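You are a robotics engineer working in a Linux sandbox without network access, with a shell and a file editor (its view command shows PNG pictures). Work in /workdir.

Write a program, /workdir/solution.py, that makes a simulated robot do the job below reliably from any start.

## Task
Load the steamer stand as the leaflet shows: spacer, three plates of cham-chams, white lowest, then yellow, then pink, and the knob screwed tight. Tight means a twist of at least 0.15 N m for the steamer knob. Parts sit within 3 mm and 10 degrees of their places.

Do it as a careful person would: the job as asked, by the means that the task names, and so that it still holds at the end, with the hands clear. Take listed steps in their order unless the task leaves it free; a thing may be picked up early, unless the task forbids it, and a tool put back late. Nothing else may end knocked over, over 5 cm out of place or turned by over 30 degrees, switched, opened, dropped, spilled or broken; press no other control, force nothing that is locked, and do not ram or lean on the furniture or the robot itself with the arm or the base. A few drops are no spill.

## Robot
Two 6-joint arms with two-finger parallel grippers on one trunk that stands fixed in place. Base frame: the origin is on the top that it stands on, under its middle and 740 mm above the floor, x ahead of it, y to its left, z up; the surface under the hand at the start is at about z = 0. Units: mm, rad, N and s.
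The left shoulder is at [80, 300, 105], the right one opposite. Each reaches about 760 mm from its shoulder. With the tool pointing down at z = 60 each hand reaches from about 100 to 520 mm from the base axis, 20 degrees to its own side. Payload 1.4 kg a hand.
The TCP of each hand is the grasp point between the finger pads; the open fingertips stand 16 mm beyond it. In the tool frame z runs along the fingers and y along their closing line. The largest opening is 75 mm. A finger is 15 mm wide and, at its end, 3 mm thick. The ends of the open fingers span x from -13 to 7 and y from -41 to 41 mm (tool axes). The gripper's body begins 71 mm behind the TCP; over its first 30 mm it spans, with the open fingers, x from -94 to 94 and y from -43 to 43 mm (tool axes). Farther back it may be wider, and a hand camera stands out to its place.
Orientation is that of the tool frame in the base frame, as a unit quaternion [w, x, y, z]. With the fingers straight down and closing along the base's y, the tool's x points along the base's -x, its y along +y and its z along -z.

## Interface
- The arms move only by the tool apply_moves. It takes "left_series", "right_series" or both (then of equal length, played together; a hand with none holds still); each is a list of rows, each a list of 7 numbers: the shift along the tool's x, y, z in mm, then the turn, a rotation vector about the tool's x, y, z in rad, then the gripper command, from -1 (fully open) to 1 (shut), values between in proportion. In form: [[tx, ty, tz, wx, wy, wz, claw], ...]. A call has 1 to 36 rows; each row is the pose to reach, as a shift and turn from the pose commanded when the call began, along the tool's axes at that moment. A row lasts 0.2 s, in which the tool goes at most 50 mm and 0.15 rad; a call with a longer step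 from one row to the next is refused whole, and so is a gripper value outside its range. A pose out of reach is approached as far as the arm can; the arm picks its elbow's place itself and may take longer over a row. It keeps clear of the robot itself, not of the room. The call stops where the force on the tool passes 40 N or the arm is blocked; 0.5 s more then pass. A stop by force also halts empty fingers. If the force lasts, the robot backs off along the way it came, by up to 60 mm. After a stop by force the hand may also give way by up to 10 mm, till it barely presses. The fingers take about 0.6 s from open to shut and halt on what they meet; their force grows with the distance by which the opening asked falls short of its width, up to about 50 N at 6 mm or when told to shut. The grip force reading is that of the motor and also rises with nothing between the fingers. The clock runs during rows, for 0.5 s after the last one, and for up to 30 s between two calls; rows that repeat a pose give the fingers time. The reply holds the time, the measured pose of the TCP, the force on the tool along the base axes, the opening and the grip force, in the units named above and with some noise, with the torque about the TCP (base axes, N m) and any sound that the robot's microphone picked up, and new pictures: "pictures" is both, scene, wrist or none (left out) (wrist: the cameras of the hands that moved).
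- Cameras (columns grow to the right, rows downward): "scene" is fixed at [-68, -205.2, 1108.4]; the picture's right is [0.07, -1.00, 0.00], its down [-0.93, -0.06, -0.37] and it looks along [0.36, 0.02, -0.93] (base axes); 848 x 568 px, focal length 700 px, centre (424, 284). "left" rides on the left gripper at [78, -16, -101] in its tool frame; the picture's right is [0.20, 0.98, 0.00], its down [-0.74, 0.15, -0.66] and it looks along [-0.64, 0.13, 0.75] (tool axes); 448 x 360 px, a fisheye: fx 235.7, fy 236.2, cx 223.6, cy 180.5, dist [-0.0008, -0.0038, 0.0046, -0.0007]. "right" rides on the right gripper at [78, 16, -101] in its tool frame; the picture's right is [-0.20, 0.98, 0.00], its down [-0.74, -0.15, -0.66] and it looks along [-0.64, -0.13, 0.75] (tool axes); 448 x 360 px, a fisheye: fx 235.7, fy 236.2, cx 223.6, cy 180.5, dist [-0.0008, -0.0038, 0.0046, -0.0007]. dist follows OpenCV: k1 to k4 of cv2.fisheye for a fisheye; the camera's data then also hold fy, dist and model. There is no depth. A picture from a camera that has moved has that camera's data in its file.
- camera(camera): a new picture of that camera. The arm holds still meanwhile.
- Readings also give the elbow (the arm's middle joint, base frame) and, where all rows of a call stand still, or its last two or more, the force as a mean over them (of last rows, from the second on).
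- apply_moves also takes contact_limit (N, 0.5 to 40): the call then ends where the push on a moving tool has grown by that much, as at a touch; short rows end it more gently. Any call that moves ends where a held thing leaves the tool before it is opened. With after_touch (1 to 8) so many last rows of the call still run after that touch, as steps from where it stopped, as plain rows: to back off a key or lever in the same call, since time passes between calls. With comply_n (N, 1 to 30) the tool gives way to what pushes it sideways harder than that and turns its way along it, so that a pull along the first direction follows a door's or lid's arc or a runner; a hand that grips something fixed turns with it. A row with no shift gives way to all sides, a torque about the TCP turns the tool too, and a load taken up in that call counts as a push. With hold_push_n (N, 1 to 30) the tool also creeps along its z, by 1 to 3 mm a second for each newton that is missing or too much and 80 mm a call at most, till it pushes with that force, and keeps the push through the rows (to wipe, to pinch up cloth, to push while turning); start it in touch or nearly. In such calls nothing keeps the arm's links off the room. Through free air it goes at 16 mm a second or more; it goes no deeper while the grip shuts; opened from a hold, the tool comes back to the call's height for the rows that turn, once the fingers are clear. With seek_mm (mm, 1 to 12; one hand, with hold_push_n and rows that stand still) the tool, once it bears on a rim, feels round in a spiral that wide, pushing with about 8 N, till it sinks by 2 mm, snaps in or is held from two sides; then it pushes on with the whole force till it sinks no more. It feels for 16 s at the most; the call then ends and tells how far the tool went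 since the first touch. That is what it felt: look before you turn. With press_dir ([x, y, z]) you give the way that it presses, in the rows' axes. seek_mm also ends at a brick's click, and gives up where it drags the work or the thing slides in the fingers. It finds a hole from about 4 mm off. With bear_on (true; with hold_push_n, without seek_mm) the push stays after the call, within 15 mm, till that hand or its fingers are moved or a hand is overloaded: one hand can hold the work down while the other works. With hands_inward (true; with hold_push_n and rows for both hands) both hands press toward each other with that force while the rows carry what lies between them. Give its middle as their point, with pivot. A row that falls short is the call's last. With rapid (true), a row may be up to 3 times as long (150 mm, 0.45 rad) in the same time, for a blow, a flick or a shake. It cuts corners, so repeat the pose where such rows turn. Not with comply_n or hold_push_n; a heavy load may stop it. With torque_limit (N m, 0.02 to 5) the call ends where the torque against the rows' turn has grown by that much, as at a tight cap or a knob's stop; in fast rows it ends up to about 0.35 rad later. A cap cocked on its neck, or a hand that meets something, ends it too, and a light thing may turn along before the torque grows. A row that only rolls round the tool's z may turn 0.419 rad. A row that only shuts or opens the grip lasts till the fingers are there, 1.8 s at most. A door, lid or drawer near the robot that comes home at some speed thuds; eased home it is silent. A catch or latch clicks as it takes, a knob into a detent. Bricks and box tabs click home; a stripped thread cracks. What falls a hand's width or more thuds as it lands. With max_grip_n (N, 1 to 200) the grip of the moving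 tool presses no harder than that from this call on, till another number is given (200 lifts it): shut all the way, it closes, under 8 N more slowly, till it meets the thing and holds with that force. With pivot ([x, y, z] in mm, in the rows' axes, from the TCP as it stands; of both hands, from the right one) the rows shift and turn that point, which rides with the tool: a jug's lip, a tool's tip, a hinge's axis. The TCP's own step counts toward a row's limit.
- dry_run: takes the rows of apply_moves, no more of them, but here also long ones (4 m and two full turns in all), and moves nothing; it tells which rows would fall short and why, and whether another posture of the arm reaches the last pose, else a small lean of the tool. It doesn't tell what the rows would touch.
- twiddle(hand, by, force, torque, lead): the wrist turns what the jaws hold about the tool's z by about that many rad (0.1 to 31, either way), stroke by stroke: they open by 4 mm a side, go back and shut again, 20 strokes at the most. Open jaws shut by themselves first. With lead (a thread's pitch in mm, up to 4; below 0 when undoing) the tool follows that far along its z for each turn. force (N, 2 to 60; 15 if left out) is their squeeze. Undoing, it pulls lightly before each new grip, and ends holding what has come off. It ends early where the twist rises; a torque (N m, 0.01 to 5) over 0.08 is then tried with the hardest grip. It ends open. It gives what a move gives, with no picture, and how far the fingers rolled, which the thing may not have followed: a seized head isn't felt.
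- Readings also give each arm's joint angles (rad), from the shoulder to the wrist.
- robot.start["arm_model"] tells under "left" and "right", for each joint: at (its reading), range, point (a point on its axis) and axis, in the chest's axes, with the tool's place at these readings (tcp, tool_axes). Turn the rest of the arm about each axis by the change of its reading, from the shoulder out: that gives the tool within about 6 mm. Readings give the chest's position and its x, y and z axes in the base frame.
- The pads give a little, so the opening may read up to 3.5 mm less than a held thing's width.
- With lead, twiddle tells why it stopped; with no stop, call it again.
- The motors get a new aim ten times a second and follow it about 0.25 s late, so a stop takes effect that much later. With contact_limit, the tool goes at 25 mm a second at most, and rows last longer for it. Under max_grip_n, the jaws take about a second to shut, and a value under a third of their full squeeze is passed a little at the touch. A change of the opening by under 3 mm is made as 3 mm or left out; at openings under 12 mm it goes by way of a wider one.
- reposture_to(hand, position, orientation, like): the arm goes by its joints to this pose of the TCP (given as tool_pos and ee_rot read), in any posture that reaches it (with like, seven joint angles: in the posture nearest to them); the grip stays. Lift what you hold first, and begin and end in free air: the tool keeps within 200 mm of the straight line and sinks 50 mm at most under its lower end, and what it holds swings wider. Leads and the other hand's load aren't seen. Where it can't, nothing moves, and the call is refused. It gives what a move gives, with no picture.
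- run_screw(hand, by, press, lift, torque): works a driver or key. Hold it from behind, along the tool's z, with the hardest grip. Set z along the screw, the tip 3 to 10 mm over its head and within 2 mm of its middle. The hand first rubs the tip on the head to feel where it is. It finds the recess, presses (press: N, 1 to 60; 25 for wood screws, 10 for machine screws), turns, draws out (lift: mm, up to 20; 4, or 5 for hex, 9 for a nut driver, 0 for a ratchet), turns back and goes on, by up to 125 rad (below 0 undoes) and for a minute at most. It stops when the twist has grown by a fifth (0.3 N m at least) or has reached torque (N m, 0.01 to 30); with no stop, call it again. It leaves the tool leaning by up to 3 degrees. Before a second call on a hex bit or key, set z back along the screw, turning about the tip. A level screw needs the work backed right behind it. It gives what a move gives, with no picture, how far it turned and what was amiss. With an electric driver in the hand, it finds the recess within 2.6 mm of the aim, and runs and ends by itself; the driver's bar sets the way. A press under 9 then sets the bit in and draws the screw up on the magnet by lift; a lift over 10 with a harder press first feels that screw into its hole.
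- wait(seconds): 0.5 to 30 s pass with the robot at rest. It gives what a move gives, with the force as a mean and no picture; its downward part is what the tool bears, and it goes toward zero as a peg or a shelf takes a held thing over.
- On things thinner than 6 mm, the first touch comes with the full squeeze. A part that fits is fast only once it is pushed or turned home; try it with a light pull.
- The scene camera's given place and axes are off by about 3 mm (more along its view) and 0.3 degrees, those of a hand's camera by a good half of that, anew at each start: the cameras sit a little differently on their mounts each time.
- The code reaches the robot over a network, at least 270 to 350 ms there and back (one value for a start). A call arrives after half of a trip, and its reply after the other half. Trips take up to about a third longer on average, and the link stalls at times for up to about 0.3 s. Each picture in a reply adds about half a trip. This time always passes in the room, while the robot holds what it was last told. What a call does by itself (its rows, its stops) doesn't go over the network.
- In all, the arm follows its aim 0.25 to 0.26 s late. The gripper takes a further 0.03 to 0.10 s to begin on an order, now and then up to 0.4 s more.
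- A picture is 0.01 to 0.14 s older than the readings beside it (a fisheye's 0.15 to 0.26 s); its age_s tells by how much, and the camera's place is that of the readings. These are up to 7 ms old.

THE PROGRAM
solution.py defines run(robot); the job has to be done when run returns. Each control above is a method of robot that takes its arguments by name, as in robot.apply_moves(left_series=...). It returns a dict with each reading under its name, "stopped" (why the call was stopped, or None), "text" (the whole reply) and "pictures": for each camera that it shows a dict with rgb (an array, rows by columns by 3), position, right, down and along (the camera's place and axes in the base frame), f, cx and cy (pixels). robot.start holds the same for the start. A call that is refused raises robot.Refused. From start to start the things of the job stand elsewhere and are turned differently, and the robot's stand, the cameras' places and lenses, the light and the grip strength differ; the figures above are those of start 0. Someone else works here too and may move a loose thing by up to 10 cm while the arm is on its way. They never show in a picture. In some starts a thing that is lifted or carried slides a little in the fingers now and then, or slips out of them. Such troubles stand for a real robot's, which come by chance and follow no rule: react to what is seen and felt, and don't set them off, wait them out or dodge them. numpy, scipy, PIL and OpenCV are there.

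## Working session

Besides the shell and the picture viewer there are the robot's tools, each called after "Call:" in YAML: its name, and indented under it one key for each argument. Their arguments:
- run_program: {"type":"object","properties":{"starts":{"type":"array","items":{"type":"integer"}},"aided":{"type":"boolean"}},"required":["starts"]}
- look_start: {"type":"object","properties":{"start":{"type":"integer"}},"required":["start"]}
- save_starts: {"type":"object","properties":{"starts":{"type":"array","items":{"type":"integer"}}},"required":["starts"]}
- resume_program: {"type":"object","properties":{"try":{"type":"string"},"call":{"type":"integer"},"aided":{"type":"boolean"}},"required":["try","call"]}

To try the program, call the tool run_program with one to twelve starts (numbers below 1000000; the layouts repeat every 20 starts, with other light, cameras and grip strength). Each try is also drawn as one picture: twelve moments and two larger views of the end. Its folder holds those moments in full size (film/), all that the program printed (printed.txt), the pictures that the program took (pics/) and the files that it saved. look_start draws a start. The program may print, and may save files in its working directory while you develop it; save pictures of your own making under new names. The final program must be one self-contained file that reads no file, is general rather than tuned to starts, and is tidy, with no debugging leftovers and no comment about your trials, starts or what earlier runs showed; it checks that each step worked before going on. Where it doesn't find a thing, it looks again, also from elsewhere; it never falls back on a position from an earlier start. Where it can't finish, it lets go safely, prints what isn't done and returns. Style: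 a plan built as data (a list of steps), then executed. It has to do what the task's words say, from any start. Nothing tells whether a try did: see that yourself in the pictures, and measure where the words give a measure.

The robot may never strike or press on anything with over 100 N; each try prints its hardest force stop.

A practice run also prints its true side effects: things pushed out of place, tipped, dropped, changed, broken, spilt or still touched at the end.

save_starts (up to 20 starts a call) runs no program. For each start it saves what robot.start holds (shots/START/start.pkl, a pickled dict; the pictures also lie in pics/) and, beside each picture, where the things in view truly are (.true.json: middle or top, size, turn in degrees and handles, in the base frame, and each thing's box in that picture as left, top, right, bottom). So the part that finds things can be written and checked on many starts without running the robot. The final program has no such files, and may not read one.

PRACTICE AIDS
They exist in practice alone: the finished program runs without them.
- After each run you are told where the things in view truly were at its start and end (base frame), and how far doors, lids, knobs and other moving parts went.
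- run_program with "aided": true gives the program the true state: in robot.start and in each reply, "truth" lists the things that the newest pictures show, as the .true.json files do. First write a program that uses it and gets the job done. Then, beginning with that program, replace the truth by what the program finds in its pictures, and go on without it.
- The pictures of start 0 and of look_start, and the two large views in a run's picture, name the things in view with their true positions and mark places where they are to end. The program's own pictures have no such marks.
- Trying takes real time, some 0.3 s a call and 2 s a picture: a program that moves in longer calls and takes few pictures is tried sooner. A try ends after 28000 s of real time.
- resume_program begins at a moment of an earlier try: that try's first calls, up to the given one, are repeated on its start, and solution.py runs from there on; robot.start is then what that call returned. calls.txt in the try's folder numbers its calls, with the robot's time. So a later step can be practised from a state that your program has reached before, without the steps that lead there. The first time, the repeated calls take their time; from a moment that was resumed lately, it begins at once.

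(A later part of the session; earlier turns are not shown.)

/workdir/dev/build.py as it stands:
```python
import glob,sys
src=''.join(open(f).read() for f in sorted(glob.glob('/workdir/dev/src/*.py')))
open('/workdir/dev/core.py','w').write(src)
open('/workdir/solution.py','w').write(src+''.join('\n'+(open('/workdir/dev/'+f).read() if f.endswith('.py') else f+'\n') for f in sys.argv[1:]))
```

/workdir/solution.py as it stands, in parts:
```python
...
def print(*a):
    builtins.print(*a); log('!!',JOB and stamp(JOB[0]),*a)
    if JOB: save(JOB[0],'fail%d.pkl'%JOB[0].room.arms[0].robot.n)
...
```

```bash
cd /workdir/dev; grep -v "^   down\|opening\|height" ../runs/052_start127/log.txt | cut -c1-150 | head -16;  grep "pocket" ../runs/052_start127/log.txt; sed -n '/== 1/,/== 2/p' ../runs/051_start128/log.txt | cut -c1-170 | head -12; cat src/a_kin.py | sed -n 20,210p
```

```text
== 6 [420 v0 t0] lay the yellow cham-chams in it
[426 v1 t987] confirm yellow cham-cham [ 227. -198.   10.]
[428 v2 t993] carry stand left [423. -15.   0.] [-35. -28.  -0.]
[434 v4 t1010] stack [423.4 -15.3   0.2] y3 TRUE [423. -16.  75.] y3 t1
[446 v6 t1040] stack [393.8 -32.9   0. ] y5 TRUE [394. -34.  75.] y4 t1
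[446 v6 t1040] take left yellow cham-cham askew at [ 229. -200.   11.] [ -2.   0. -10. -20.] h-7 t24 b8 -> [ 208. -182.   10.] h-32 t24 b8 w24 cost 5.
   v7 in hand [ 0.2  0.   0.5 -0.  -0.4  0.1] 23.8 est [ 203. -180.   53.] TRUE [ 202. -181.   52.] y74 t1
   v8 put [ 207.6 -183.1   10. ] [ 25.  -5. -19. -18.] TRUE [ 207. -184.   10.] y73 t0
[467 v9 t1080] take right yellow cham-cham at [ 208. -183.   10.] [  0. -30. -44. -43.] h37 t16 b8 -> [440. -29.  88.] h-31 t16 b8 w24 cost 2.0
   v10 in hand [-0.2  0.1  0.1 -2.  -0.6  0.3] 24.5 est [440. -35. 135.] TRUE [440. -36. 135.] y4 t0
   pocket 3 [ 0.1 -0.2 -0.2] y1 t1 
   pocket 0 [ 0.2  0.8 -0.2] y0 t1 
   pocket 2 [ 0.1 -0.2  0.8] y1 t1 
   pocket 1 [ 1.2  0.7 -0.2] y0 t1 
== 7 [488 v13 t1131] put plate 3 on the stand
[494 v15 t1150] stack [393.8 -32.9   0.1] y5 TRUE [394. -34.  75.] y4 t1
   pocket 3 [ 0.1 -0.2 -0.2] y1 t1 
   pocket 0 [ 0.2  0.8 -0.2] y0 t1 
   pocket 2 [ 0.1 -0.2  0.8] y1 t1 
   pocket 1 [ 1.2  0.7 -0.2] y0 t1 
   pocket 3 [-0.9 -0.1 -1.2] y0 t1 
   pocket 0 [ 1.2  0.7 -0.2] y0 t1 
   pocket 2 [ 0.  -1.2 -0.2] y1 t1 
   pocket 1 [ 1.1 -0.3  0.8] y0 t1 
== 1 [62 v24 t186] put the spacer on the stand
[62 v24 t186] take right spacer at [191. 131.   0.]  h-36 t40 b0 -> [359.  74. 150.] h-3 t40 b0 w18 cost 2.8
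   down [-0.2  0.  -0.2]
!! [70 v25 t208] put the spacer on the stand: the grip on the spacer failed
[74 v25 t213] take left spacer at [191. 132.   0.]  h-76 t40 b0 -> [359.  74. 149.] h10 t40 b0 w18 cost 2.8
!! [80 v27 t234] put the spacer on the stand: the spacer is not where it was
[86 v28 t241] confirm spacer [135. 151.   0.]
[88 v29 t245] take left spacer at [134. 151.   0.]  h-65 t40 b0 -> [359.  74. 149.] h10 t40 b0 w18 cost 2.8
   down [-0.2 -0.3  0. ]
   opening 17.6 28.3
   v30 in hand [-0.4  0.7 -0.9  2.  -0.   3.4] 17.6 est [136. 151.  45.] TRUE [135. 152.  44.] y-99 t0
[102 v33 t278] stack [359.1  73.9  -0.6] y3 TRUE [359.  75.   0.] y-81 t0
    """A step did not work, but may at another attempt."""


class Stuck(Exception):
    """The job cannot be carried on."""


# ---------------------------------------------------------------- poses (most take arrays of them)

def rot(vector):
    return Rotation.from_rotvec(np.array(vector, float)).as_matrix()


def spin(axis, angle):
    R = np.zeros(np.shape(angle) + (3, 3))
    i, j = (axis + 1) % 3, (axis + 2) % 3
    R[..., axis, axis] = 1
    R[..., i, i] = R[..., j, j] = np.cos(angle)
    R[..., j, i] = np.sin(angle)
    R[..., i, j] = -R[..., j, i]
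    return R


def pose(position=(0, 0, 0), axes=np.eye(3)):
    T = np.zeros(np.broadcast_shapes(np.shape(position)[:-1], axes.shape[:-2]) + (4, 4))
    T[..., :3, :3], T[..., :3, 3], T[..., 3, 3] = axes, position, 1
    return T


def inverse(T):
    back = np.swapaxes(T[..., :3, :3], -1, -2)
    return pose(-(back @ T[..., :3, 3:])[..., 0], back)


def carry(T, points):
    return np.asarray(points, float) @ np.swapaxes(T[..., :3, :3], -1, -2) + (
        T[:3, 3] if T.ndim == 2 else T[..., None, :3, 3])


def shifted(T, by):
    return pose(T[..., :3, 3] + by, T[..., :3, :3])


def upright(position, yaw=0.0):
    return pose(position, spin(2, yaw))


def nudged(T, by):
    """T shifted by by[:3] and turned about its own origin by the rotation vector by[3:]."""
    return pose(T[..., :3, 3] + by[..., :3], rot(by[..., 3:]) @ T[..., :3, :3])


def difference(A, B):
    """The nudge that takes B to A."""
    turn = A[..., :3, :3] @ np.swapaxes(B[..., :3, :3], -1, -2)
    return np.concatenate([A[..., :3, 3] - B[..., :3, 3], Rotation.from_matrix(turn).as_rotvec()], -1)


def yaw_of(T):
    return np.arctan2(T[..., 1, 0], T[..., 0, 0])


def lean_of(T):
    return math.acos(np.clip(T[2, 2], -1, 1))


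def wrap(angle, period=2 * math.pi):
    return (angle + period / 2) % period - period / 2


def flat(angle):
    return np.stack([np.cos(angle), np.sin(angle), 0.0 * angle], -1)


def unit(vectors):
    return vectors / (norm(vectors, axis=-1, keepdims=True) + 1e-12)


def gap(a, b):
    return norm(np.asarray(a)[..., :2] - np.asarray(b)[..., :2], axis=-1)


def grid(*values):
    return np.stack(np.meshgrid(*values, indexing="ij"), -1).reshape(-1, len(values)).astype(float)


def circle(radius, height, count):
    outward = flat(np.arange(count) * 2 * math.pi / count)
    return radius * outward + height * UP, outward


def hand_axes(heading, tilt, bank=0.0):
    """Fingers down, tipped toward `heading` by `tilt`; the closing line dips by `bank`."""
    return spin(2, heading) @ spin(0, bank) @ spin(1, -tilt) @ np.diag([-1.0, 1.0, -1.0])


# ---------------------------------------------------------------- the arm's geometry

FOOT = {"left": np.array([60.0, 300.0, 105.0]), "right": np.array([60.0, -300.0, 105.0])}
LINKS = np.array([[20, 0, 0], [0, 0, 264], [245, 0, 60], [73.9, 0, 0], [0, 0, 0], [166.4, 0, -44]])
AXES = (2, 1, 1, 1, 2, 0)
FLANGE = np.array([[0, 0, 1], [0, 1, 0], [-1, 0, 0]], float)
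LOWEST = np.array([-2.5, -1.45, -1.02, -1.5, -1.5, -2.03])
HIGHEST = np.array([2.5, 2.0, 1.40, 1.52, 1.5, 2.03])
ALONG_THE_ARM = np.array([1.5, 1.75, 2, 2.25, 2.5, 2.75, 3, 3.5])


def chain(foot, q):
    """The tool's pose, and each joint's place and axis."""
    p, R = np.broadcast_to(foot[:3, 3], q.shape[:-1] + (3,)), foot[:3, :3]
    places, axes = [], []
    for k, (axis, link) in enumerate(zip(AXES, LINKS)):
        R = R @ spin(axis, q[..., k])
        places.append(p)
        axes.append(R[..., axis])
        p = p + R @ link
    return pose(p, R @ FLANGE), np.stack(places, -2), np.stack(axes, -2)


def joints_for(foot, T):
    """Joint angles with the elbow up; NaN where the arm is too short."""
    T = inverse(foot) @ T
    wrist = T[..., :3, 3] - LINKS[5, 0] * T[..., :3, 2] + LINKS[5, 2] * T[..., :3, 0]
    swing = np.arctan2(wrist[..., 1], wrist[..., 0])
    M = spin(2, -swing) @ T[..., :3, :3] @ FLANGE.T
    pitch = wrap(np.arctan2(-M[..., 2, 0], M[..., 0, 0]) - QUARTER) + QUARTER
    out = np.hypot(wrist[..., 0], wrist[..., 1]) - LINKS[0, 0] - LINKS[3, 0] * np.cos(pitch)
    high = wrist[..., 2] + LINKS[3, 0] * np.sin(pitch)
    upper, fore, span = LINKS[1, 2], norm(LINKS[2]), np.hypot(out, high)
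    span = np.where((span > 30) & (span < upper + fore), span, np.nan)
    shoulder = np.arctan2(out, high) - np.arccos((upper**2 + span**2 - fore**2) / (2 * upper * span))
    elbow = (math.pi - np.arccos((upper**2 + fore**2 - span**2) / (2 * upper * fore))
             - math.atan2(LINKS[2, 0], LINKS[2, 2]))
    return np.stack([swing, shoulder, elbow, pitch - shoulder - elbow,
                     np.arcsin(np.clip(M[..., 1, 0], -1, 1)), np.arctan2(-M[..., 1, 2], M[..., 1, 1])], -1)


def gravity_torques(q, load):
    """What each joint bears (N m), with `load` kg at the tool."""
    T, places, axes = chain(np.eye(4), q)
    p, x, z = np.moveaxis(places, -2, 0), T[..., :3, 0], T[..., :3, 2]
    weights = [(1, 1.47, (p[1] + p[2]) / 2), (2, 0.98, (p[2] + p[3]) / 2), (3, 0.47, 0.3 * p[3] + 0.7 * p[4]),
               (4, 0.40, p[4] + 15 * z), (5, 0.55, p[4] + 85 * z + 4 * x), (5, np.array(load)[..., None], T[..., :3, 3])]
    return sum(9.81 * mass * levers(centre, places, axes) * (np.arange(6) <= k) for k, mass, centre in weights)


def levers(point, places, axes):
    """The torque at each joint (N m) of one newton that pulls straight down at the point."""
    return np.cross(point[..., None, :] - places, axes)[..., 2] / 1000


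def hand_spheres(side, opening):
    """The gripper and its camera as spheres (x, y, z, radius) in the tool frame."""
    spheres, outward = [], -1 if side == "left" else 1
    for z in (14.5, 10.5, 5.5, 0, -8, -18, -30, -42):
        r = np.interp(z, (-50, -5, 16), (15, 3.5, 1.4))
        back, front = -6 - 1.27 * (16 - z) + 1.3 * r, 7.5 - r
        spare = np.interp(z, (-40, 5), (4, 0))
        for x in np.linspace(back, front, 2 + int((front - back) / max(1.8 * r, 5))):
            spheres += [(x, sign * (opening / 2 + r), z, r + spare) for sign in (1, -1)]
    spheres += [(x, y, -72, 21) for x in (-78, -55, -31, -8) for y in (-28, 0, 28)]
    spheres += [(-44, 0, z, 37) for z in (-105, -135, -166)]
    spheres += [(x, outward * 0.13 * (x + 44), -113, 13) for x in (0, 15, 30, 45, 60)]
    return np.array(spheres + [(85, outward * 17, -109, 23)])


def arm_spheres(foot, q, spheres):
    """The centres and radii of the hand's spheres, then of those along the arm; also the joints' places."""
    T, places, _ = chain(foot, q)
    k, share = ALONG_THE_ARM.astype(int), ALONG_THE_ARM[:, None] % 1
    links = places[..., k, :] * (1 - share) + places[..., k + 1, :] * share
    return np.concatenate([carry(T, spheres[:, :3]), links], -2), np.r_[spheres[:, 3], np.full(len(k), 45.0)], places


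def outside(across, along):
    """Signed distance from a corner, given the distances from its two sides."""
    return np.hypot(np.maximum(across, 0), np.maximum(along, 0)) + np.minimum(np.maximum(across, along), 0)


def from_segment(points, a, b):
    share = np.clip(((points - a) * (b - a)).sum(-1) / ((b - a)**2).sum(-1), 0, 1)
    return norm(points - a - share[..., None] * (b - a), axis=-1)


def from_foot(points, side):
    """The distance from an arm's post and from the plate that it stands on."""
    x, y, z = np.moveaxis(np.abs(points - FOOT[side] * (1, 1, 0)), -1, 0)
    return np.minimum(outside(np.hypot(x, y) - 45, z - 150), outside(outside(x - 36, y - 100), z - 20))
```

```bash
cd /workdir/dev && python3 build.py && cd .. && wc solution.py && grep -n "RESUME\|pickle\|open(" solution.py | head; python3 -c "import solution; print('ok')"
```

```text
  2470  15063 124801 solution.py
ok
```

Call:
run_program:
  starts: [133,134,135,136,137,138,139,140]

```text
start 133: the program ran to its end; ended at 1732 s after 760 calls; force stops 0; side effects: none; picture: runs/053_start133/film.png
truly, at the start (base frame, mm): steamer stand middle [405.0, -116.0, 84.0], turned -91.0 degrees; spacer sleeve middle [327.0, -15.0, 12.0], turned -44.0 degrees; steamer plate middle [203.0, 71.0, 20.0], turned -81.0 degrees; white cham-cham middle [483.0, -220.0, 10.0], turned 13.0 degrees; white cham-cham middle [233.0, -256.0, 12.0], turned 41.0 degrees; white cham-cham middle [370.0, -418.0, 22.0], turned -40.0 degrees; white cham-cham middle [255.0, -532.0, 10.0], turned -3.0 degrees; steamer plate middle [448.0, 290.0, 20.0], turned 17.0 degrees; yellow cham-cham middle [392.0, -521.0, 10.0], turned -171.0 degrees; yellow cham-cham middle [497.0, -464.0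, 10.0], turned -101.0 degrees; yellow cham-cham middle [455.0, -516.0, 10.0], turned -179.0 degrees; yellow cham-cham middle [209.0, -333.0, 10.0], turned 68.0 degrees; steamer plate middle [600.0, -34.0, 20.0], turned -67.0 degrees; pink cham-cham middle [437.0, -361.0, 22.0], turned -20.0 degrees; pink cham-cham middle [417.0, -292.0, 22.0], turned -78.0 degrees; pink cham-cham middle [169.0, -207.0, 10.0], turned -37.0 degrees
truly, at the end (base frame, mm): steamer stand middle [404.0, -110.0, 84.0], turned -120.0 degrees; steamer plate middle [405.0, -110.0, 55.0], turned -119.0 degrees; white cham-cham middle [364.0, -87.0, 48.0], turned 152.0 degrees; white cham-cham middle [426.0, -69.0, 47.0], turned 61.0 degrees; white cham-cham middle [382.0, -150.0, 49.0], turned -119.0 degrees; steamer plate middle [404.0, -110.0, 135.0], turned -35.0 degrees; yellow cham-cham middle [363.0, -89.0, 88.0], turned 153.0 degrees; yellow cham-cham middle [425.0, -69.0, 87.0], turned -118.0 degrees; yellow cham-cham middle [383.0, -150.0, 89.0], turned 62.0 degrees; steamer plate middle [404.0, -110.0, 95.0], turned -118.0 degrees; pink cham-cham middle [442.0, -136.0, 128.0], turned -35.0 degrees; pink cham-cham middle [379.0, -149.0, 129.0], turned -125.0 degrees; pink cham-cham middle [366.0, -85.0, 128.0], turned -34.0 degrees; pink cham-cham middle [430.0, -71.0, 128.0], turned 56.0 degrees; steamer knob middle [404.0, -110.0, 171.0], turned -61.0 degrees; dough board middle [363.0, -380.0, 6.0], turned -90.0 degrees
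Done.

start 134: the program ran to its end; ended at 1841 s after 801 calls; force stops 0; side effects: none; picture: runs/053_start134/film.png
truly, at the start (base frame, mm): steamer stand middle [322.0, 77.0, 84.0], turned 100.0 degrees; spacer sleeve middle [91.0, -102.0, 12.0], turned 121.0 degrees; steamer plate middle [212.0, 255.0, 20.0], turned -1.0 degrees; white cham-cham middle [471.0, 3.0, 10.0], turned -163.0 degrees; white cham-cham middle [202.0, -183.0, 10.0], turned -19.0 degrees; white cham-cham middle [365.0, -35.0, 10.0], turned 100.0 degrees; white cham-cham middle [508.0, -318.0, 10.0], turned -92.0 degrees; steamer plate middle [294.0, 500.0, 20.0], turned 93.0 degrees; yellow cham-cham middle [397.0, -97.0, 22.0], turned 150.0 degrees; yellow cham-cham middle [429.0, -280.0, 22.0], turned -162.0 degrees; yellow cham-cham middle [315.0, -321.0, 10.0], turned -56.0 degrees; yellow cham-cham middle [470.0, 108.0, 10.0], turned 50.0 degrees; steamer plate middle [529.0, 281.0, 20.0], turned -85.0 degrees; pink cham-cham middle [257.0, -361.0, 10.0], turned 82.0 degrees; pink cham-cham middle [410.0, -180.0, 22.0], turned 29.0 degrees; pink cham-cham middle [403.0, -326.0, 10.0], turned -177.0 degrees
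truly, at the end (base frame, mm): steamer plate middle [295.0, 115.0, 55.0], turned -37.0 degrees; white cham-cham middle [267.0, 79.0, 47.0], turned -127.0 degrees; steamer plate middle [295.0, 115.0, 95.0], turned 53.0 degrees; yellow cham-cham middle [258.0, 143.0, 89.0], turned 144.0 degrees; yellow cham-cham middle [267.0, 80.0, 87.0], turned 52.0 degrees; yellow cham-cham middle [332.0, 88.0, 88.0], turned -37.0 degrees; steamer plate middle [295.0, 115.0, 135.0], turned -128.0 degrees; pink cham-cham middle [267.0, 79.0, 128.0], turned -127.0 degrees; pink cham-cham middle [257.0, 143.0, 129.0], turned -37.0 degrees; pink cham-cham middle [332.0, 88.0, 128.0], turned 143.0 degrees; pink cham-cham middle [323.0, 151.0, 129.0], turned 52.0 degrees; steamer knob middle [295.0, 115.0, 171.0], turned 57.0 degrees; pot lid middle [208.0, -465.0, 10.0], turned 90.0 degrees; dough board middle [363.0, -180.0, 6.0], turned -90.0 degrees; tin cover middle [403.0, -475.0, 18.0], turned -90.0 degrees; pot lid middle [208.0, -550.0, 10.0], turned 90.0 degrees
lay the yellow cham-chams in it: the left arm was held up on its way
lay the yellow cham-chams in it: the right arm was held up on its way
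lay the yellow cham-chams in it: the left arm was held up on its way
lay the pink cham-chams in it: the left hand was held up
Done.

start 135: the program ran to its end; ended at 2039 s after 873 calls; force stops 0; side effects: none; picture: runs/053_start135/film.png
truly, at the start (base frame, mm): steamer stand middle [345.0, 98.0, 84.0], turned -74.0 degrees; spacer sleeve middle [508.0, 75.0, 12.0], turned -70.0 degrees; steamer plate middle [274.0, 279.0, 20.0], turned -86.0 degrees; white cham-cham middle [436.0, -322.0, 10.0], turned 65.0 degrees; white cham-cham middle [350.0, -19.0, 10.0], turned 90.0 degrees; white cham-cham middle [343.0, -330.0, 10.0], turned 91.0 degrees; white cham-cham middle [358.0, -126.0, 22.0], turned -116.0 degrees; steamer plate middle [294.0, 500.0, 20.0], turned -130.0 degrees; yellow cham-cham middle [272.0, -43.0, 12.0], turned -159.0 degrees; yellow cham-cham middle [499.0, -193.0, 12.0], turned 123.0 degrees; yellow cham-cham middle [281.0, -290.0, 22.0], turned 108.0 degrees; yellow cham-cham middle [426.0, -185.0, 22.0], turned -59.0 degrees; steamer plate middle [588.0, 265.0, 20.0], turned -124.0 degrees; pink cham-cham middle [226.0, -311.0, 10.0], turned 98.0 degrees; pink cham-cham middle [403.0, -28.0, 10.0], turned 144.0 degrees; pink cham-cham middle [291.0, -178.0, 22.0], turned 81.0 degrees
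truly, at the end (base frame, mm): steamer plate middle [350.0, 100.0, 55.0], turned 168.0 degrees; white cham-cham middle [305.0, 109.0, 48.0], turned 169.0 degrees; steamer plate middle [350.0, 100.0, 135.0], turned 168.0 degrees; yellow cham-cham middle [340.0, 55.0, 89.0], turned -102.0 degrees; yellow cham-cham middle [304.0, 109.0, 88.0], turned -11.0 degrees; steamer plate middle [350.0, 100.0, 95.0], turned 168.0 degrees; pink cham-cham middle [304.0, 110.0, 128.0], turned 169.0 degrees; pink cham-cham middle [340.0, 55.0, 129.0], turned 77.0 degrees; pink cham-cham middle [360.0, 145.0, 127.0], turned 78.0 degrees; pink cham-cham middle [395.0, 91.0, 128.0], turned 168.0 degrees; steamer knob middle [350.0, 100.0, 171.0], turned 153.0 degrees; pot lid middle [208.0, -465.0, 10.0], turned 90.0 degrees; dough board middle [363.0, -180.0, 6.0], turned -90.0 degrees; tin cover middle [403.0, -475.0, 18.0], turned -90.0 degrees; pot lid middle [208.0, -550.0, 10.0], turned 90.0 degrees
lay the white cham-chams in it: the white cham-cham lies on its side
lay the pink cham-chams in it: a pink cham-cham does not sit in its pocket
Done.

start 136: the program ran to its end; ended at 1839 s after 798 calls; force stops 0; side effects: none; picture: runs/053_start136/film.png
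truly, at the start (base frame, mm): steamer stand middle [383.0, 380.0, 84.0], turned -90.0 degrees; spacer sleeve middle [130.0, 242.0, 12.0], turned 97.0 degrees; steamer plate middle [129.0, 471.0, 20.0], turned 106.0 degrees; white cham-cham middle [173.0, 328.0, 10.0], turned -34.0 degrees; white cham-cham middle [233.0, -27.0, 10.0], turned -86.0 degrees; white cham-cham middle [184.0, 73.0, 10.0], turned 150.0 degrees; white cham-cham middle [500.0, 149.0, 12.0], turned 50.0 degrees; steamer plate middle [359.0, 824.0, 20.0], turned -163.0 degrees; yellow cham-cham middle [508.0, 221.0, 10.0], turned 61.0 degrees; yellow cham-cham middle [512.0, 317.0, 10.0], turned 72.0 degrees; yellow cham-cham middle [419.0, 110.0, 22.0], turned 112.0 degrees; yellow cham-cham middle [435.0, 275.0, 10.0], turned 114.0 degrees; steamer plate middle [541.0, 584.0, 20.0], turned -133.0 degrees; pink cham-cham middle [362.0, 164.0, 22.0], turned 91.0 degrees; pink cham-cham middle [188.0, 159.0, 10.0], turned 42.0 degrees; pink cham-cham middle [383.0, 273.0, 10.0], turned -90.0 degrees
truly, at the end (base frame, mm): steamer stand middle [381.0, 387.0, 84.0], turned -132.0 degrees; steamer plate middle [382.0, 386.0, 55.0], turned 48.0 degrees; white cham-cham middle [416.0, 355.0, 48.0], turned -42.0 degrees; white cham-cham middle [352.0, 351.0, 50.0], turned 48.0 degrees; steamer plate middle [381.0, 386.0, 135.0], turned 137.0 degrees; yellow cham-cham middle [416.0, 356.0, 88.0], turned -43.0 degrees; yellow cham-cham middle [351.0, 353.0, 90.0], turned 48.0 degrees; steamer plate middle [381.0, 387.0, 95.0], turned -132.0 degrees; pink cham-cham middle [351.0, 354.0, 129.0], turned 47.0 degrees; pink cham-cham middle [415.0, 355.0, 128.0], turned -43.0 degrees; pink cham-cham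 middle [348.0, 418.0, 128.0], turned 137.0 degrees; pink cham-cham middle [412.0, 420.0, 128.0], turned 46.0 degrees; steamer knob middle [381.0, 387.0, 171.0], turned 71.0 degrees; garnish tin middle [373.0, -420.0, 30.0], turned -90.0 degrees; tin cover middle [403.0, -175.0, 18.0], turned -90.0 degrees; dough board middle [363.0, 120.0, 6.0], turned -90.0 degrees
Done.

start 137: the program ran to its end; ended at 1652 s after 670 calls; force stops 0; side effects: none; picture: runs/053_start137/film.png
truly, at the start (base frame, mm): steamer stand middle [186.0, -143.0, 84.0], turned 85.0 degrees; spacer sleeve middle [360.0, -95.0, 12.0], turned 79.0 degrees; steamer plate middle [301.0, 23.0, 20.0], turned -94.0 degrees; white cham-cham middle [303.0, -519.0, 22.0], turned -36.0 degrees; white cham-cham middle [304.0, -433.0, 22.0], turned -64.0 degrees; white cham-cham middle [332.0, -270.0, 10.0], turned -80.0 degrees; white cham-cham middle [205.0, -416.0, 10.0], turned -94.0 degrees; steamer plate middle [439.0, 256.0, 20.0], turned -59.0 degrees; yellow cham-cham middle [400.0, -523.0, 22.0], turned -149.0 degrees; yellow cham-cham middle [495.0, -227.0, 10.0], turned 84.0 degrees; yellow cham-cham middle [432.0, -247.0, 10.0], turned -5.0 degrees; yellow cham-cham middle [444.0, -365.0, 22.0], turned -179.0 degrees; steamer plate middle [591.0, -63.0, 20.0], turned -101.0 degrees; pink cham-cham middle [200.0, -246.0, 10.0], turned -24.0 degrees; pink cham-cham middle [471.0, -458.0, 22.0], turned 29.0 degrees; pink cham-cham middle [423.0, -159.0, 10.0], turned 66.0 degrees
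truly, at the end (base frame, mm): steamer plate middle [193.0, -142.0, 55.0], turned -140.0 degrees; white cham-cham middle [162.0, -107.0, 48.0], turned 130.0 degrees; steamer plate middle [193.0, -142.0, 135.0], turned -140.0 degrees; yellow cham-cham middle [162.0, -107.0, 88.0], turned 130.0 degrees; steamer plate middle [193.0, -142.0, 95.0], turned -140.0 degrees; pink cham-cham middle [162.0, -106.0, 128.0], turned -51.0 degrees; pink cham-cham middle [227.0, -111.0, 129.0], turned 40.0 degrees; pink cham-cham middle [156.0, -172.0, 128.0], turned 40.0 degrees; pink cham-cham middle [222.0, -178.0, 128.0], turned -50.0 degrees; steamer knob middle [192.0, -142.0, 171.0], turned -175.0 degrees; dough board middle [363.0, -430.0, 6.0], turned -90.0 degrees
lay the white cham-chams in it: the grip on the white cham-cham failed
lay the white cham-chams in it: the white cham-cham is not where it was
Done.

start 138: the program ran to its end; ended at 2068 s after 932 calls; force stops 0; side effects: none; picture: runs/053_start138/film.png
truly, at the start (base frame, mm): steamer stand middle [369.0, -119.0, 84.0], turned -92.0 degrees; spacer sleeve middle [207.0, -49.0, 12.0], turned 135.0 degrees; steamer plate middle [288.0, 120.0, 20.0], turned -90.0 degrees; white cham-cham middle [323.0, -448.0, 22.0], turned 104.0 degrees; white cham-cham middle [152.0, -220.0, 10.0], turned 120.0 degrees; white cham-cham middle [490.0, -401.0, 22.0], turned 27.0 degrees; white cham-cham middle [203.0, -517.0, 10.0], turned -130.0 degrees; steamer plate middle [415.0, 331.0, 20.0], turned -36.0 degrees; yellow cham-cham middle [247.0, -433.0, 14.0], turned -21.0 degrees; yellow cham-cham middle [494.0, -196.0, 10.0], turned 166.0 degrees; yellow cham-cham middle [268.0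, -277.0, 22.0], turned -123.0 degrees; yellow cham-cham middle [249.0, -381.0, 15.0], turned -178.0 degrees; steamer plate middle [550.0, 75.0, 20.0], turned 25.0 degrees; pink cham-cham middle [178.0, -104.0, 10.0], turned -60.0 degrees; pink cham-cham middle [336.0, -226.0, 10.0], turned 162.0 degrees; pink cham-cham middle [376.0, -494.0, 22.0], turned 123.0 degrees
truly, at the end (base frame, mm): steamer stand middle [367.0, -115.0, 84.0], turned -117.0 degrees; steamer plate middle [368.0, -115.0, 55.0], turned -118.0 degrees; white cham-cham middle [326.0, -94.0, 48.0], turned 153.0 degrees; white cham-cham middle [346.0, -156.0, 50.0], turned 62.0 degrees; steamer plate middle [367.0, -115.0, 135.0], turned 152.0 degrees; yellow cham-cham middle [346.0, -156.0, 89.0], turned -117.0 degrees; yellow cham-cham middle [325.0, -94.0, 88.0], turned -27.0 degrees; yellow cham-cham middle [388.0, -74.0, 87.0], turned -117.0 degrees; steamer plate middle [367.0, -115.0, 95.0], turned -27.0 degrees; pink cham-cham middle [326.0, -94.0, 128.0], turned 152.0 degrees; pink cham-cham middle [346.0, -155.0, 129.0], turned 63.0 degrees; pink cham-cham middle [407.0, -136.0, 128.0], turned 152.0 degrees; pink cham-cham middle [388.0, -74.0, 127.0], turned -118.0 degrees; steamer knob middle [368.0, -115.0, 171.0], turned -137.0 degrees; dough board middle [381.0, -390.0, 6.0], turned -88.0 degrees
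lay the yellow cham-chams in it: a yellow cham-cham does not sit in its pocket
put plate 3 on the stand: the plate sticks on the rod
Done.

start 139: the program ran to its end; ended at 1117 s after 538 calls; force stops 0; side effects: none; picture: runs/053_start139/film.png
truly, at the start (base frame, mm): steamer stand middle [390.0, 380.0, 84.0], turned -85.0 degrees; spacer sleeve middle [156.0, 203.0, 12.0], turned 165.0 degrees; steamer plate middle [133.0, 482.0, 20.0], turned -173.0 degrees; white cham-cham middle [496.0, 103.0, 11.0], turned -70.0 degrees; white cham-cham middle [197.0, 84.0, 10.0], turned -179.0 degrees; white cham-cham middle [368.0, -33.0, 10.0], turned -88.0 degrees; white cham-cham middle [199.0, 283.0, 10.0], turned -172.0 degrees; steamer plate middle [524.0, 828.0, 20.0], turned -72.0 degrees; yellow cham-cham middle [325.0, 36.0, 22.0], turned -51.0 degrees; yellow cham-cham middle [287.0, 237.0, 22.0], turned 64.0 degrees; yellow cham-cham middle [142.0, 334.0, 10.0], turned -72.0 degrees; yellow cham-cham middle [500.0, 210.0, 12.0], turned -94.0 degrees; steamer plate middle [591.0, 503.0, 20.0], turned -65.0 degrees; pink cham-cham middle [426.0, 97.0, 22.0], turned 105.0 degrees; pink cham-cham middle [223.0, 181.0, 10.0], turned 75.0 degrees; pink cham-cham middle [264.0, 398.0, 10.0], turned 17.0 degrees
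truly, at the end (base frame, mm): steamer stand middle [390.0, 380.0, 84.0], turned -85.0 degrees; steamer plate middle [389.0, 380.0, 55.0], turned 91.0 degrees; white cham-cham middle [342.0, 379.0, 48.0], turned 0.0 degrees; white cham-cham middle [390.0, 334.0, 49.0], turned 91.0 degrees; steamer plate middle [524.0, 828.0, 20.0], turned -72.0 degrees; yellow cham-cham middle [435.0, 379.0, 88.0], turned -1.0 degrees; yellow cham-cham middle [342.0, 380.0, 88.0], turned -1.0 degrees; yellow cham-cham middle [127.0, 308.0, 10.0], turned -175.0 degrees; yellow cham-cham middle [390.0, 427.0, 88.0], turned -91.0 degrees; steamer plate middle [389.0, 380.0, 95.0], turned -91.0 degrees; pink cham-cham middle [427.0, 96.0, 22.0], turned 105.0 degrees; pink cham-cham middle [223.0, 181.0, 10.0], turned 75.0 degrees; pink cham-cham middle [264.0, 398.0, 10.0], turned 17.0 degrees; pink cham-cham middle [215.0, -34.0, 10.0], turned -23.0 degrees; steamer knob middle [285.0, 325.0, 16.0], turned 35.0 degrees; pot lid middle [208.0, -335.0, 10.0], turned 90.0 degrees
put the spacer on the stand: a pose is out of the left arm's reach
lay the yellow cham-chams in it: the hand cannot get down to the yellow cham-cham
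lay the yellow cham-chams in it: the left hand was held up
lay the yellow cham-chams in it: the left hand was held up
lay the yellow cham-chams in it: the left hand was held up
lay the yellow cham-chams in it: the yellow cham-cham is no longer in the hand
Giving up (cannot find the yellow cham-cham). Not done: lay the yellow cham-chams in it; put plate 3 on the stand; lay the pink cham-chams in it; set the knob on the stud; screw the knob tight; take the hands away

start 140: the program ran to its end; ended at 1706 s after 699 calls; force stops 0; side effects: none; picture: runs/053_start140/film.png
truly, at the start (base frame, mm): steamer stand middle [359.0, -126.0, 84.0], turned 109.0 degrees; steamer plate middle [178.0, 81.0, 20.0], turned -114.0 degrees; white cham-cham middle [430.0, -227.0, 10.0], turned -18.0 degrees; white cham-cham middle [471.0, -519.0, 12.0], turned -85.0 degrees; white cham-cham middle [387.0, -356.0, 22.0], turned -42.0 degrees; white cham-cham middle [265.0, -413.0, 22.0], turned 170.0 degrees; steamer plate middle [247.0, 295.0, 20.0], turned -93.0 degrees; yellow cham-cham middle [258.0, -559.0, 10.0], turned 130.0 degrees; yellow cham-cham middle [225.0, -256.0, 12.0], turned 163.0 degrees; yellow cham-cham middle [208.0, -396.0, 10.0], turned -74.0 degrees; yellow cham-cham middle [199.0, -187.0, 10.0], turned 54.0 degrees; steamer plate middle [552.0, 55.0, 20.0], turned -84.0 degrees; pink cham-cham middle [151.0, -296.0, 10.0], turned -28.0 degrees; pink cham-cham middle [287.0, -279.0, 22.0], turned -88.0 degrees; pink cham-cham middle [367.0, -512.0, 16.0], turned -68.0 degrees; pink cham-cham middle [508.0, -376.0, 10.0], turned -75.0 degrees
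truly, at the end (base frame, mm): steamer stand middle [358.0, -121.0, 84.0], turned 69.0 degrees; steamer plate middle [358.0, -121.0, 55.0], turned 69.0 degrees; white cham-cham middle [342.0, -165.0, 47.0], turned -111.0 degrees; steamer plate middle [359.0, -120.0, 135.0], turned 159.0 degrees; yellow cham-cham middle [316.0, -105.0, 89.0], turned 160.0 degrees; yellow cham-cham middle [343.0, -164.0, 87.0], turned 69.0 degrees; yellow cham-cham middle [375.0, -77.0, 89.0], turned 69.0 degrees; steamer plate middle [359.0, -121.0, 95.0], turned -111.0 degrees; pink cham-cham middle [376.0, -78.0, 129.0], turned 69.0 degrees; pink cham-cham middle [316.0, -105.0, 128.0], turned 159.0 degrees; pink cham-cham middle [343.0, -163.0, 128.0], turned -111.0 degrees; pink cham-cham middle [402.0, -137.0, 128.0], turned -21.0 degrees; steamer knob middle [358.0, -121.0, 171.0], turned -41.0 degrees; dough board middle [363.0, -380.0, 6.0], turned -90.0 degrees
Done.
```

```bash
cd /workdir
ls runs/053_start139; cat runs/053_start139/printed.txt; tail -90 runs/053_start139/calls.txt | cut -c1-200
```

```text
calls.txt
film
film.png
pics
printed.txt
solution.py
put the spacer on the stand: a pose is out of the left arm's reach
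lay the yellow cham-chams in it: the hand cannot get down to the yellow cham-cham
lay the yellow cham-chams in it: the left hand was held up
lay the yellow cham-chams in it: the left hand was held up
lay the yellow cham-chams in it: the left hand was held up
lay the yellow cham-chams in it: the yellow cham-cham is no longer in the hand
Giving up (cannot find the yellow cham-cham). Not done: lay the yellow cham-chams in it; put plate 3 on the stand; lay the pink cham-chams in it; set the knob on the stud; screw the knob tight; take the hands away
449 970.0 s reposture_to
450 971.2 s apply_moves
451 972.2 s reposture_to
452 973.3 s apply_moves
453 974.4 s reposture_to
454 975.5 s apply_moves
455 976.5 s reposture_to
456 977.5 s apply_moves
457 978.6 s reposture_to
458 979.9 s apply_moves
459 981.1 s apply_moves
460 982.4 s apply_moves
461 983.6 s apply_moves
462 985.2 s apply_moves
463 986.2 s reposture_to
464 989.2 s apply_moves
465 990.2 s apply_moves
466 992.1 s apply_moves
467 993.8 s apply_moves
468 994.9 s reposture_to
469 996.1 s apply_moves
470 997.4 s apply_moves
471 998.6 s apply_moves
472 999.9 s apply_moves
473 1001.4 s apply_moves
474 1002.4 s reposture_to
475 1005.7 s apply_moves
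476 1006.7 s apply_moves
477 1008.5 s apply_moves
478 1010.1 s apply_moves
479 1011.2 s reposture_to
480 1012.4 s apply_moves
481 1013.7 s apply_moves
482 1014.9 s apply_moves
483 1016.2 s apply_moves
484 1017.6 s apply_moves
485 1018.7 s reposture_to
486 1022.0 s apply_moves
487 1023.0 s apply_moves
488 1025.0 s apply_moves
489 1026.7 s apply_moves
490 1027.7 s reposture_to
491 1029.0 s apply_moves
492 1030.2 s apply_moves
493 1031.5 s apply_moves
494 1032.7 s apply_moves
495 1034.2 s apply_moves
496 1035.3 s reposture_to
497 1039.2 s apply_moves
498 1040.2 s apply_moves
499 1042.3 s apply_moves
500 1044.2 s apply_moves
501 1045.7 s apply_moves
502 1046.7 s apply_moves
503 1047.8 s apply_moves
504 1048.9 s apply_moves
505 1050.7 s apply_moves
506 1051.8 s reposture_to
507 1053.8 s apply_moves
508 1062.2 s apply_moves
509 1064.8 s apply_moves
510 1065.9 s apply_moves
511 1067.7 s apply_moves
512 1069.1 s apply_moves
513 1070.4 s apply_moves
514 1071.8 s apply_moves
515 1072.9 s reposture_to
516 1081.1 s apply_moves
517 1084.0 s apply_moves
518 1085.0 s apply_moves
519 1086.9 s apply_moves
520 1087.9 s apply_moves
521 1089.8 s apply_moves
522 1090.9 s apply_moves
523 1092.7 s apply_moves
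524 1093.7 s apply_moves
525 1095.5 s apply_moves
526 1096.6 s apply_moves
527 1098.4 s apply_moves
528 1099.4 s apply_moves
529 1101.2 s apply_moves
530 1102.3 s apply_moves
531 1104.1 s apply_moves
532 1105.2 s apply_moves
533 1106.8 s apply_moves
534 1108.0 s apply_moves
535 1113.9 s apply_moves
536 1114.9 s reposture_to
537 1116.2 s apply_moves
538 1117.2 s reposture_to
```

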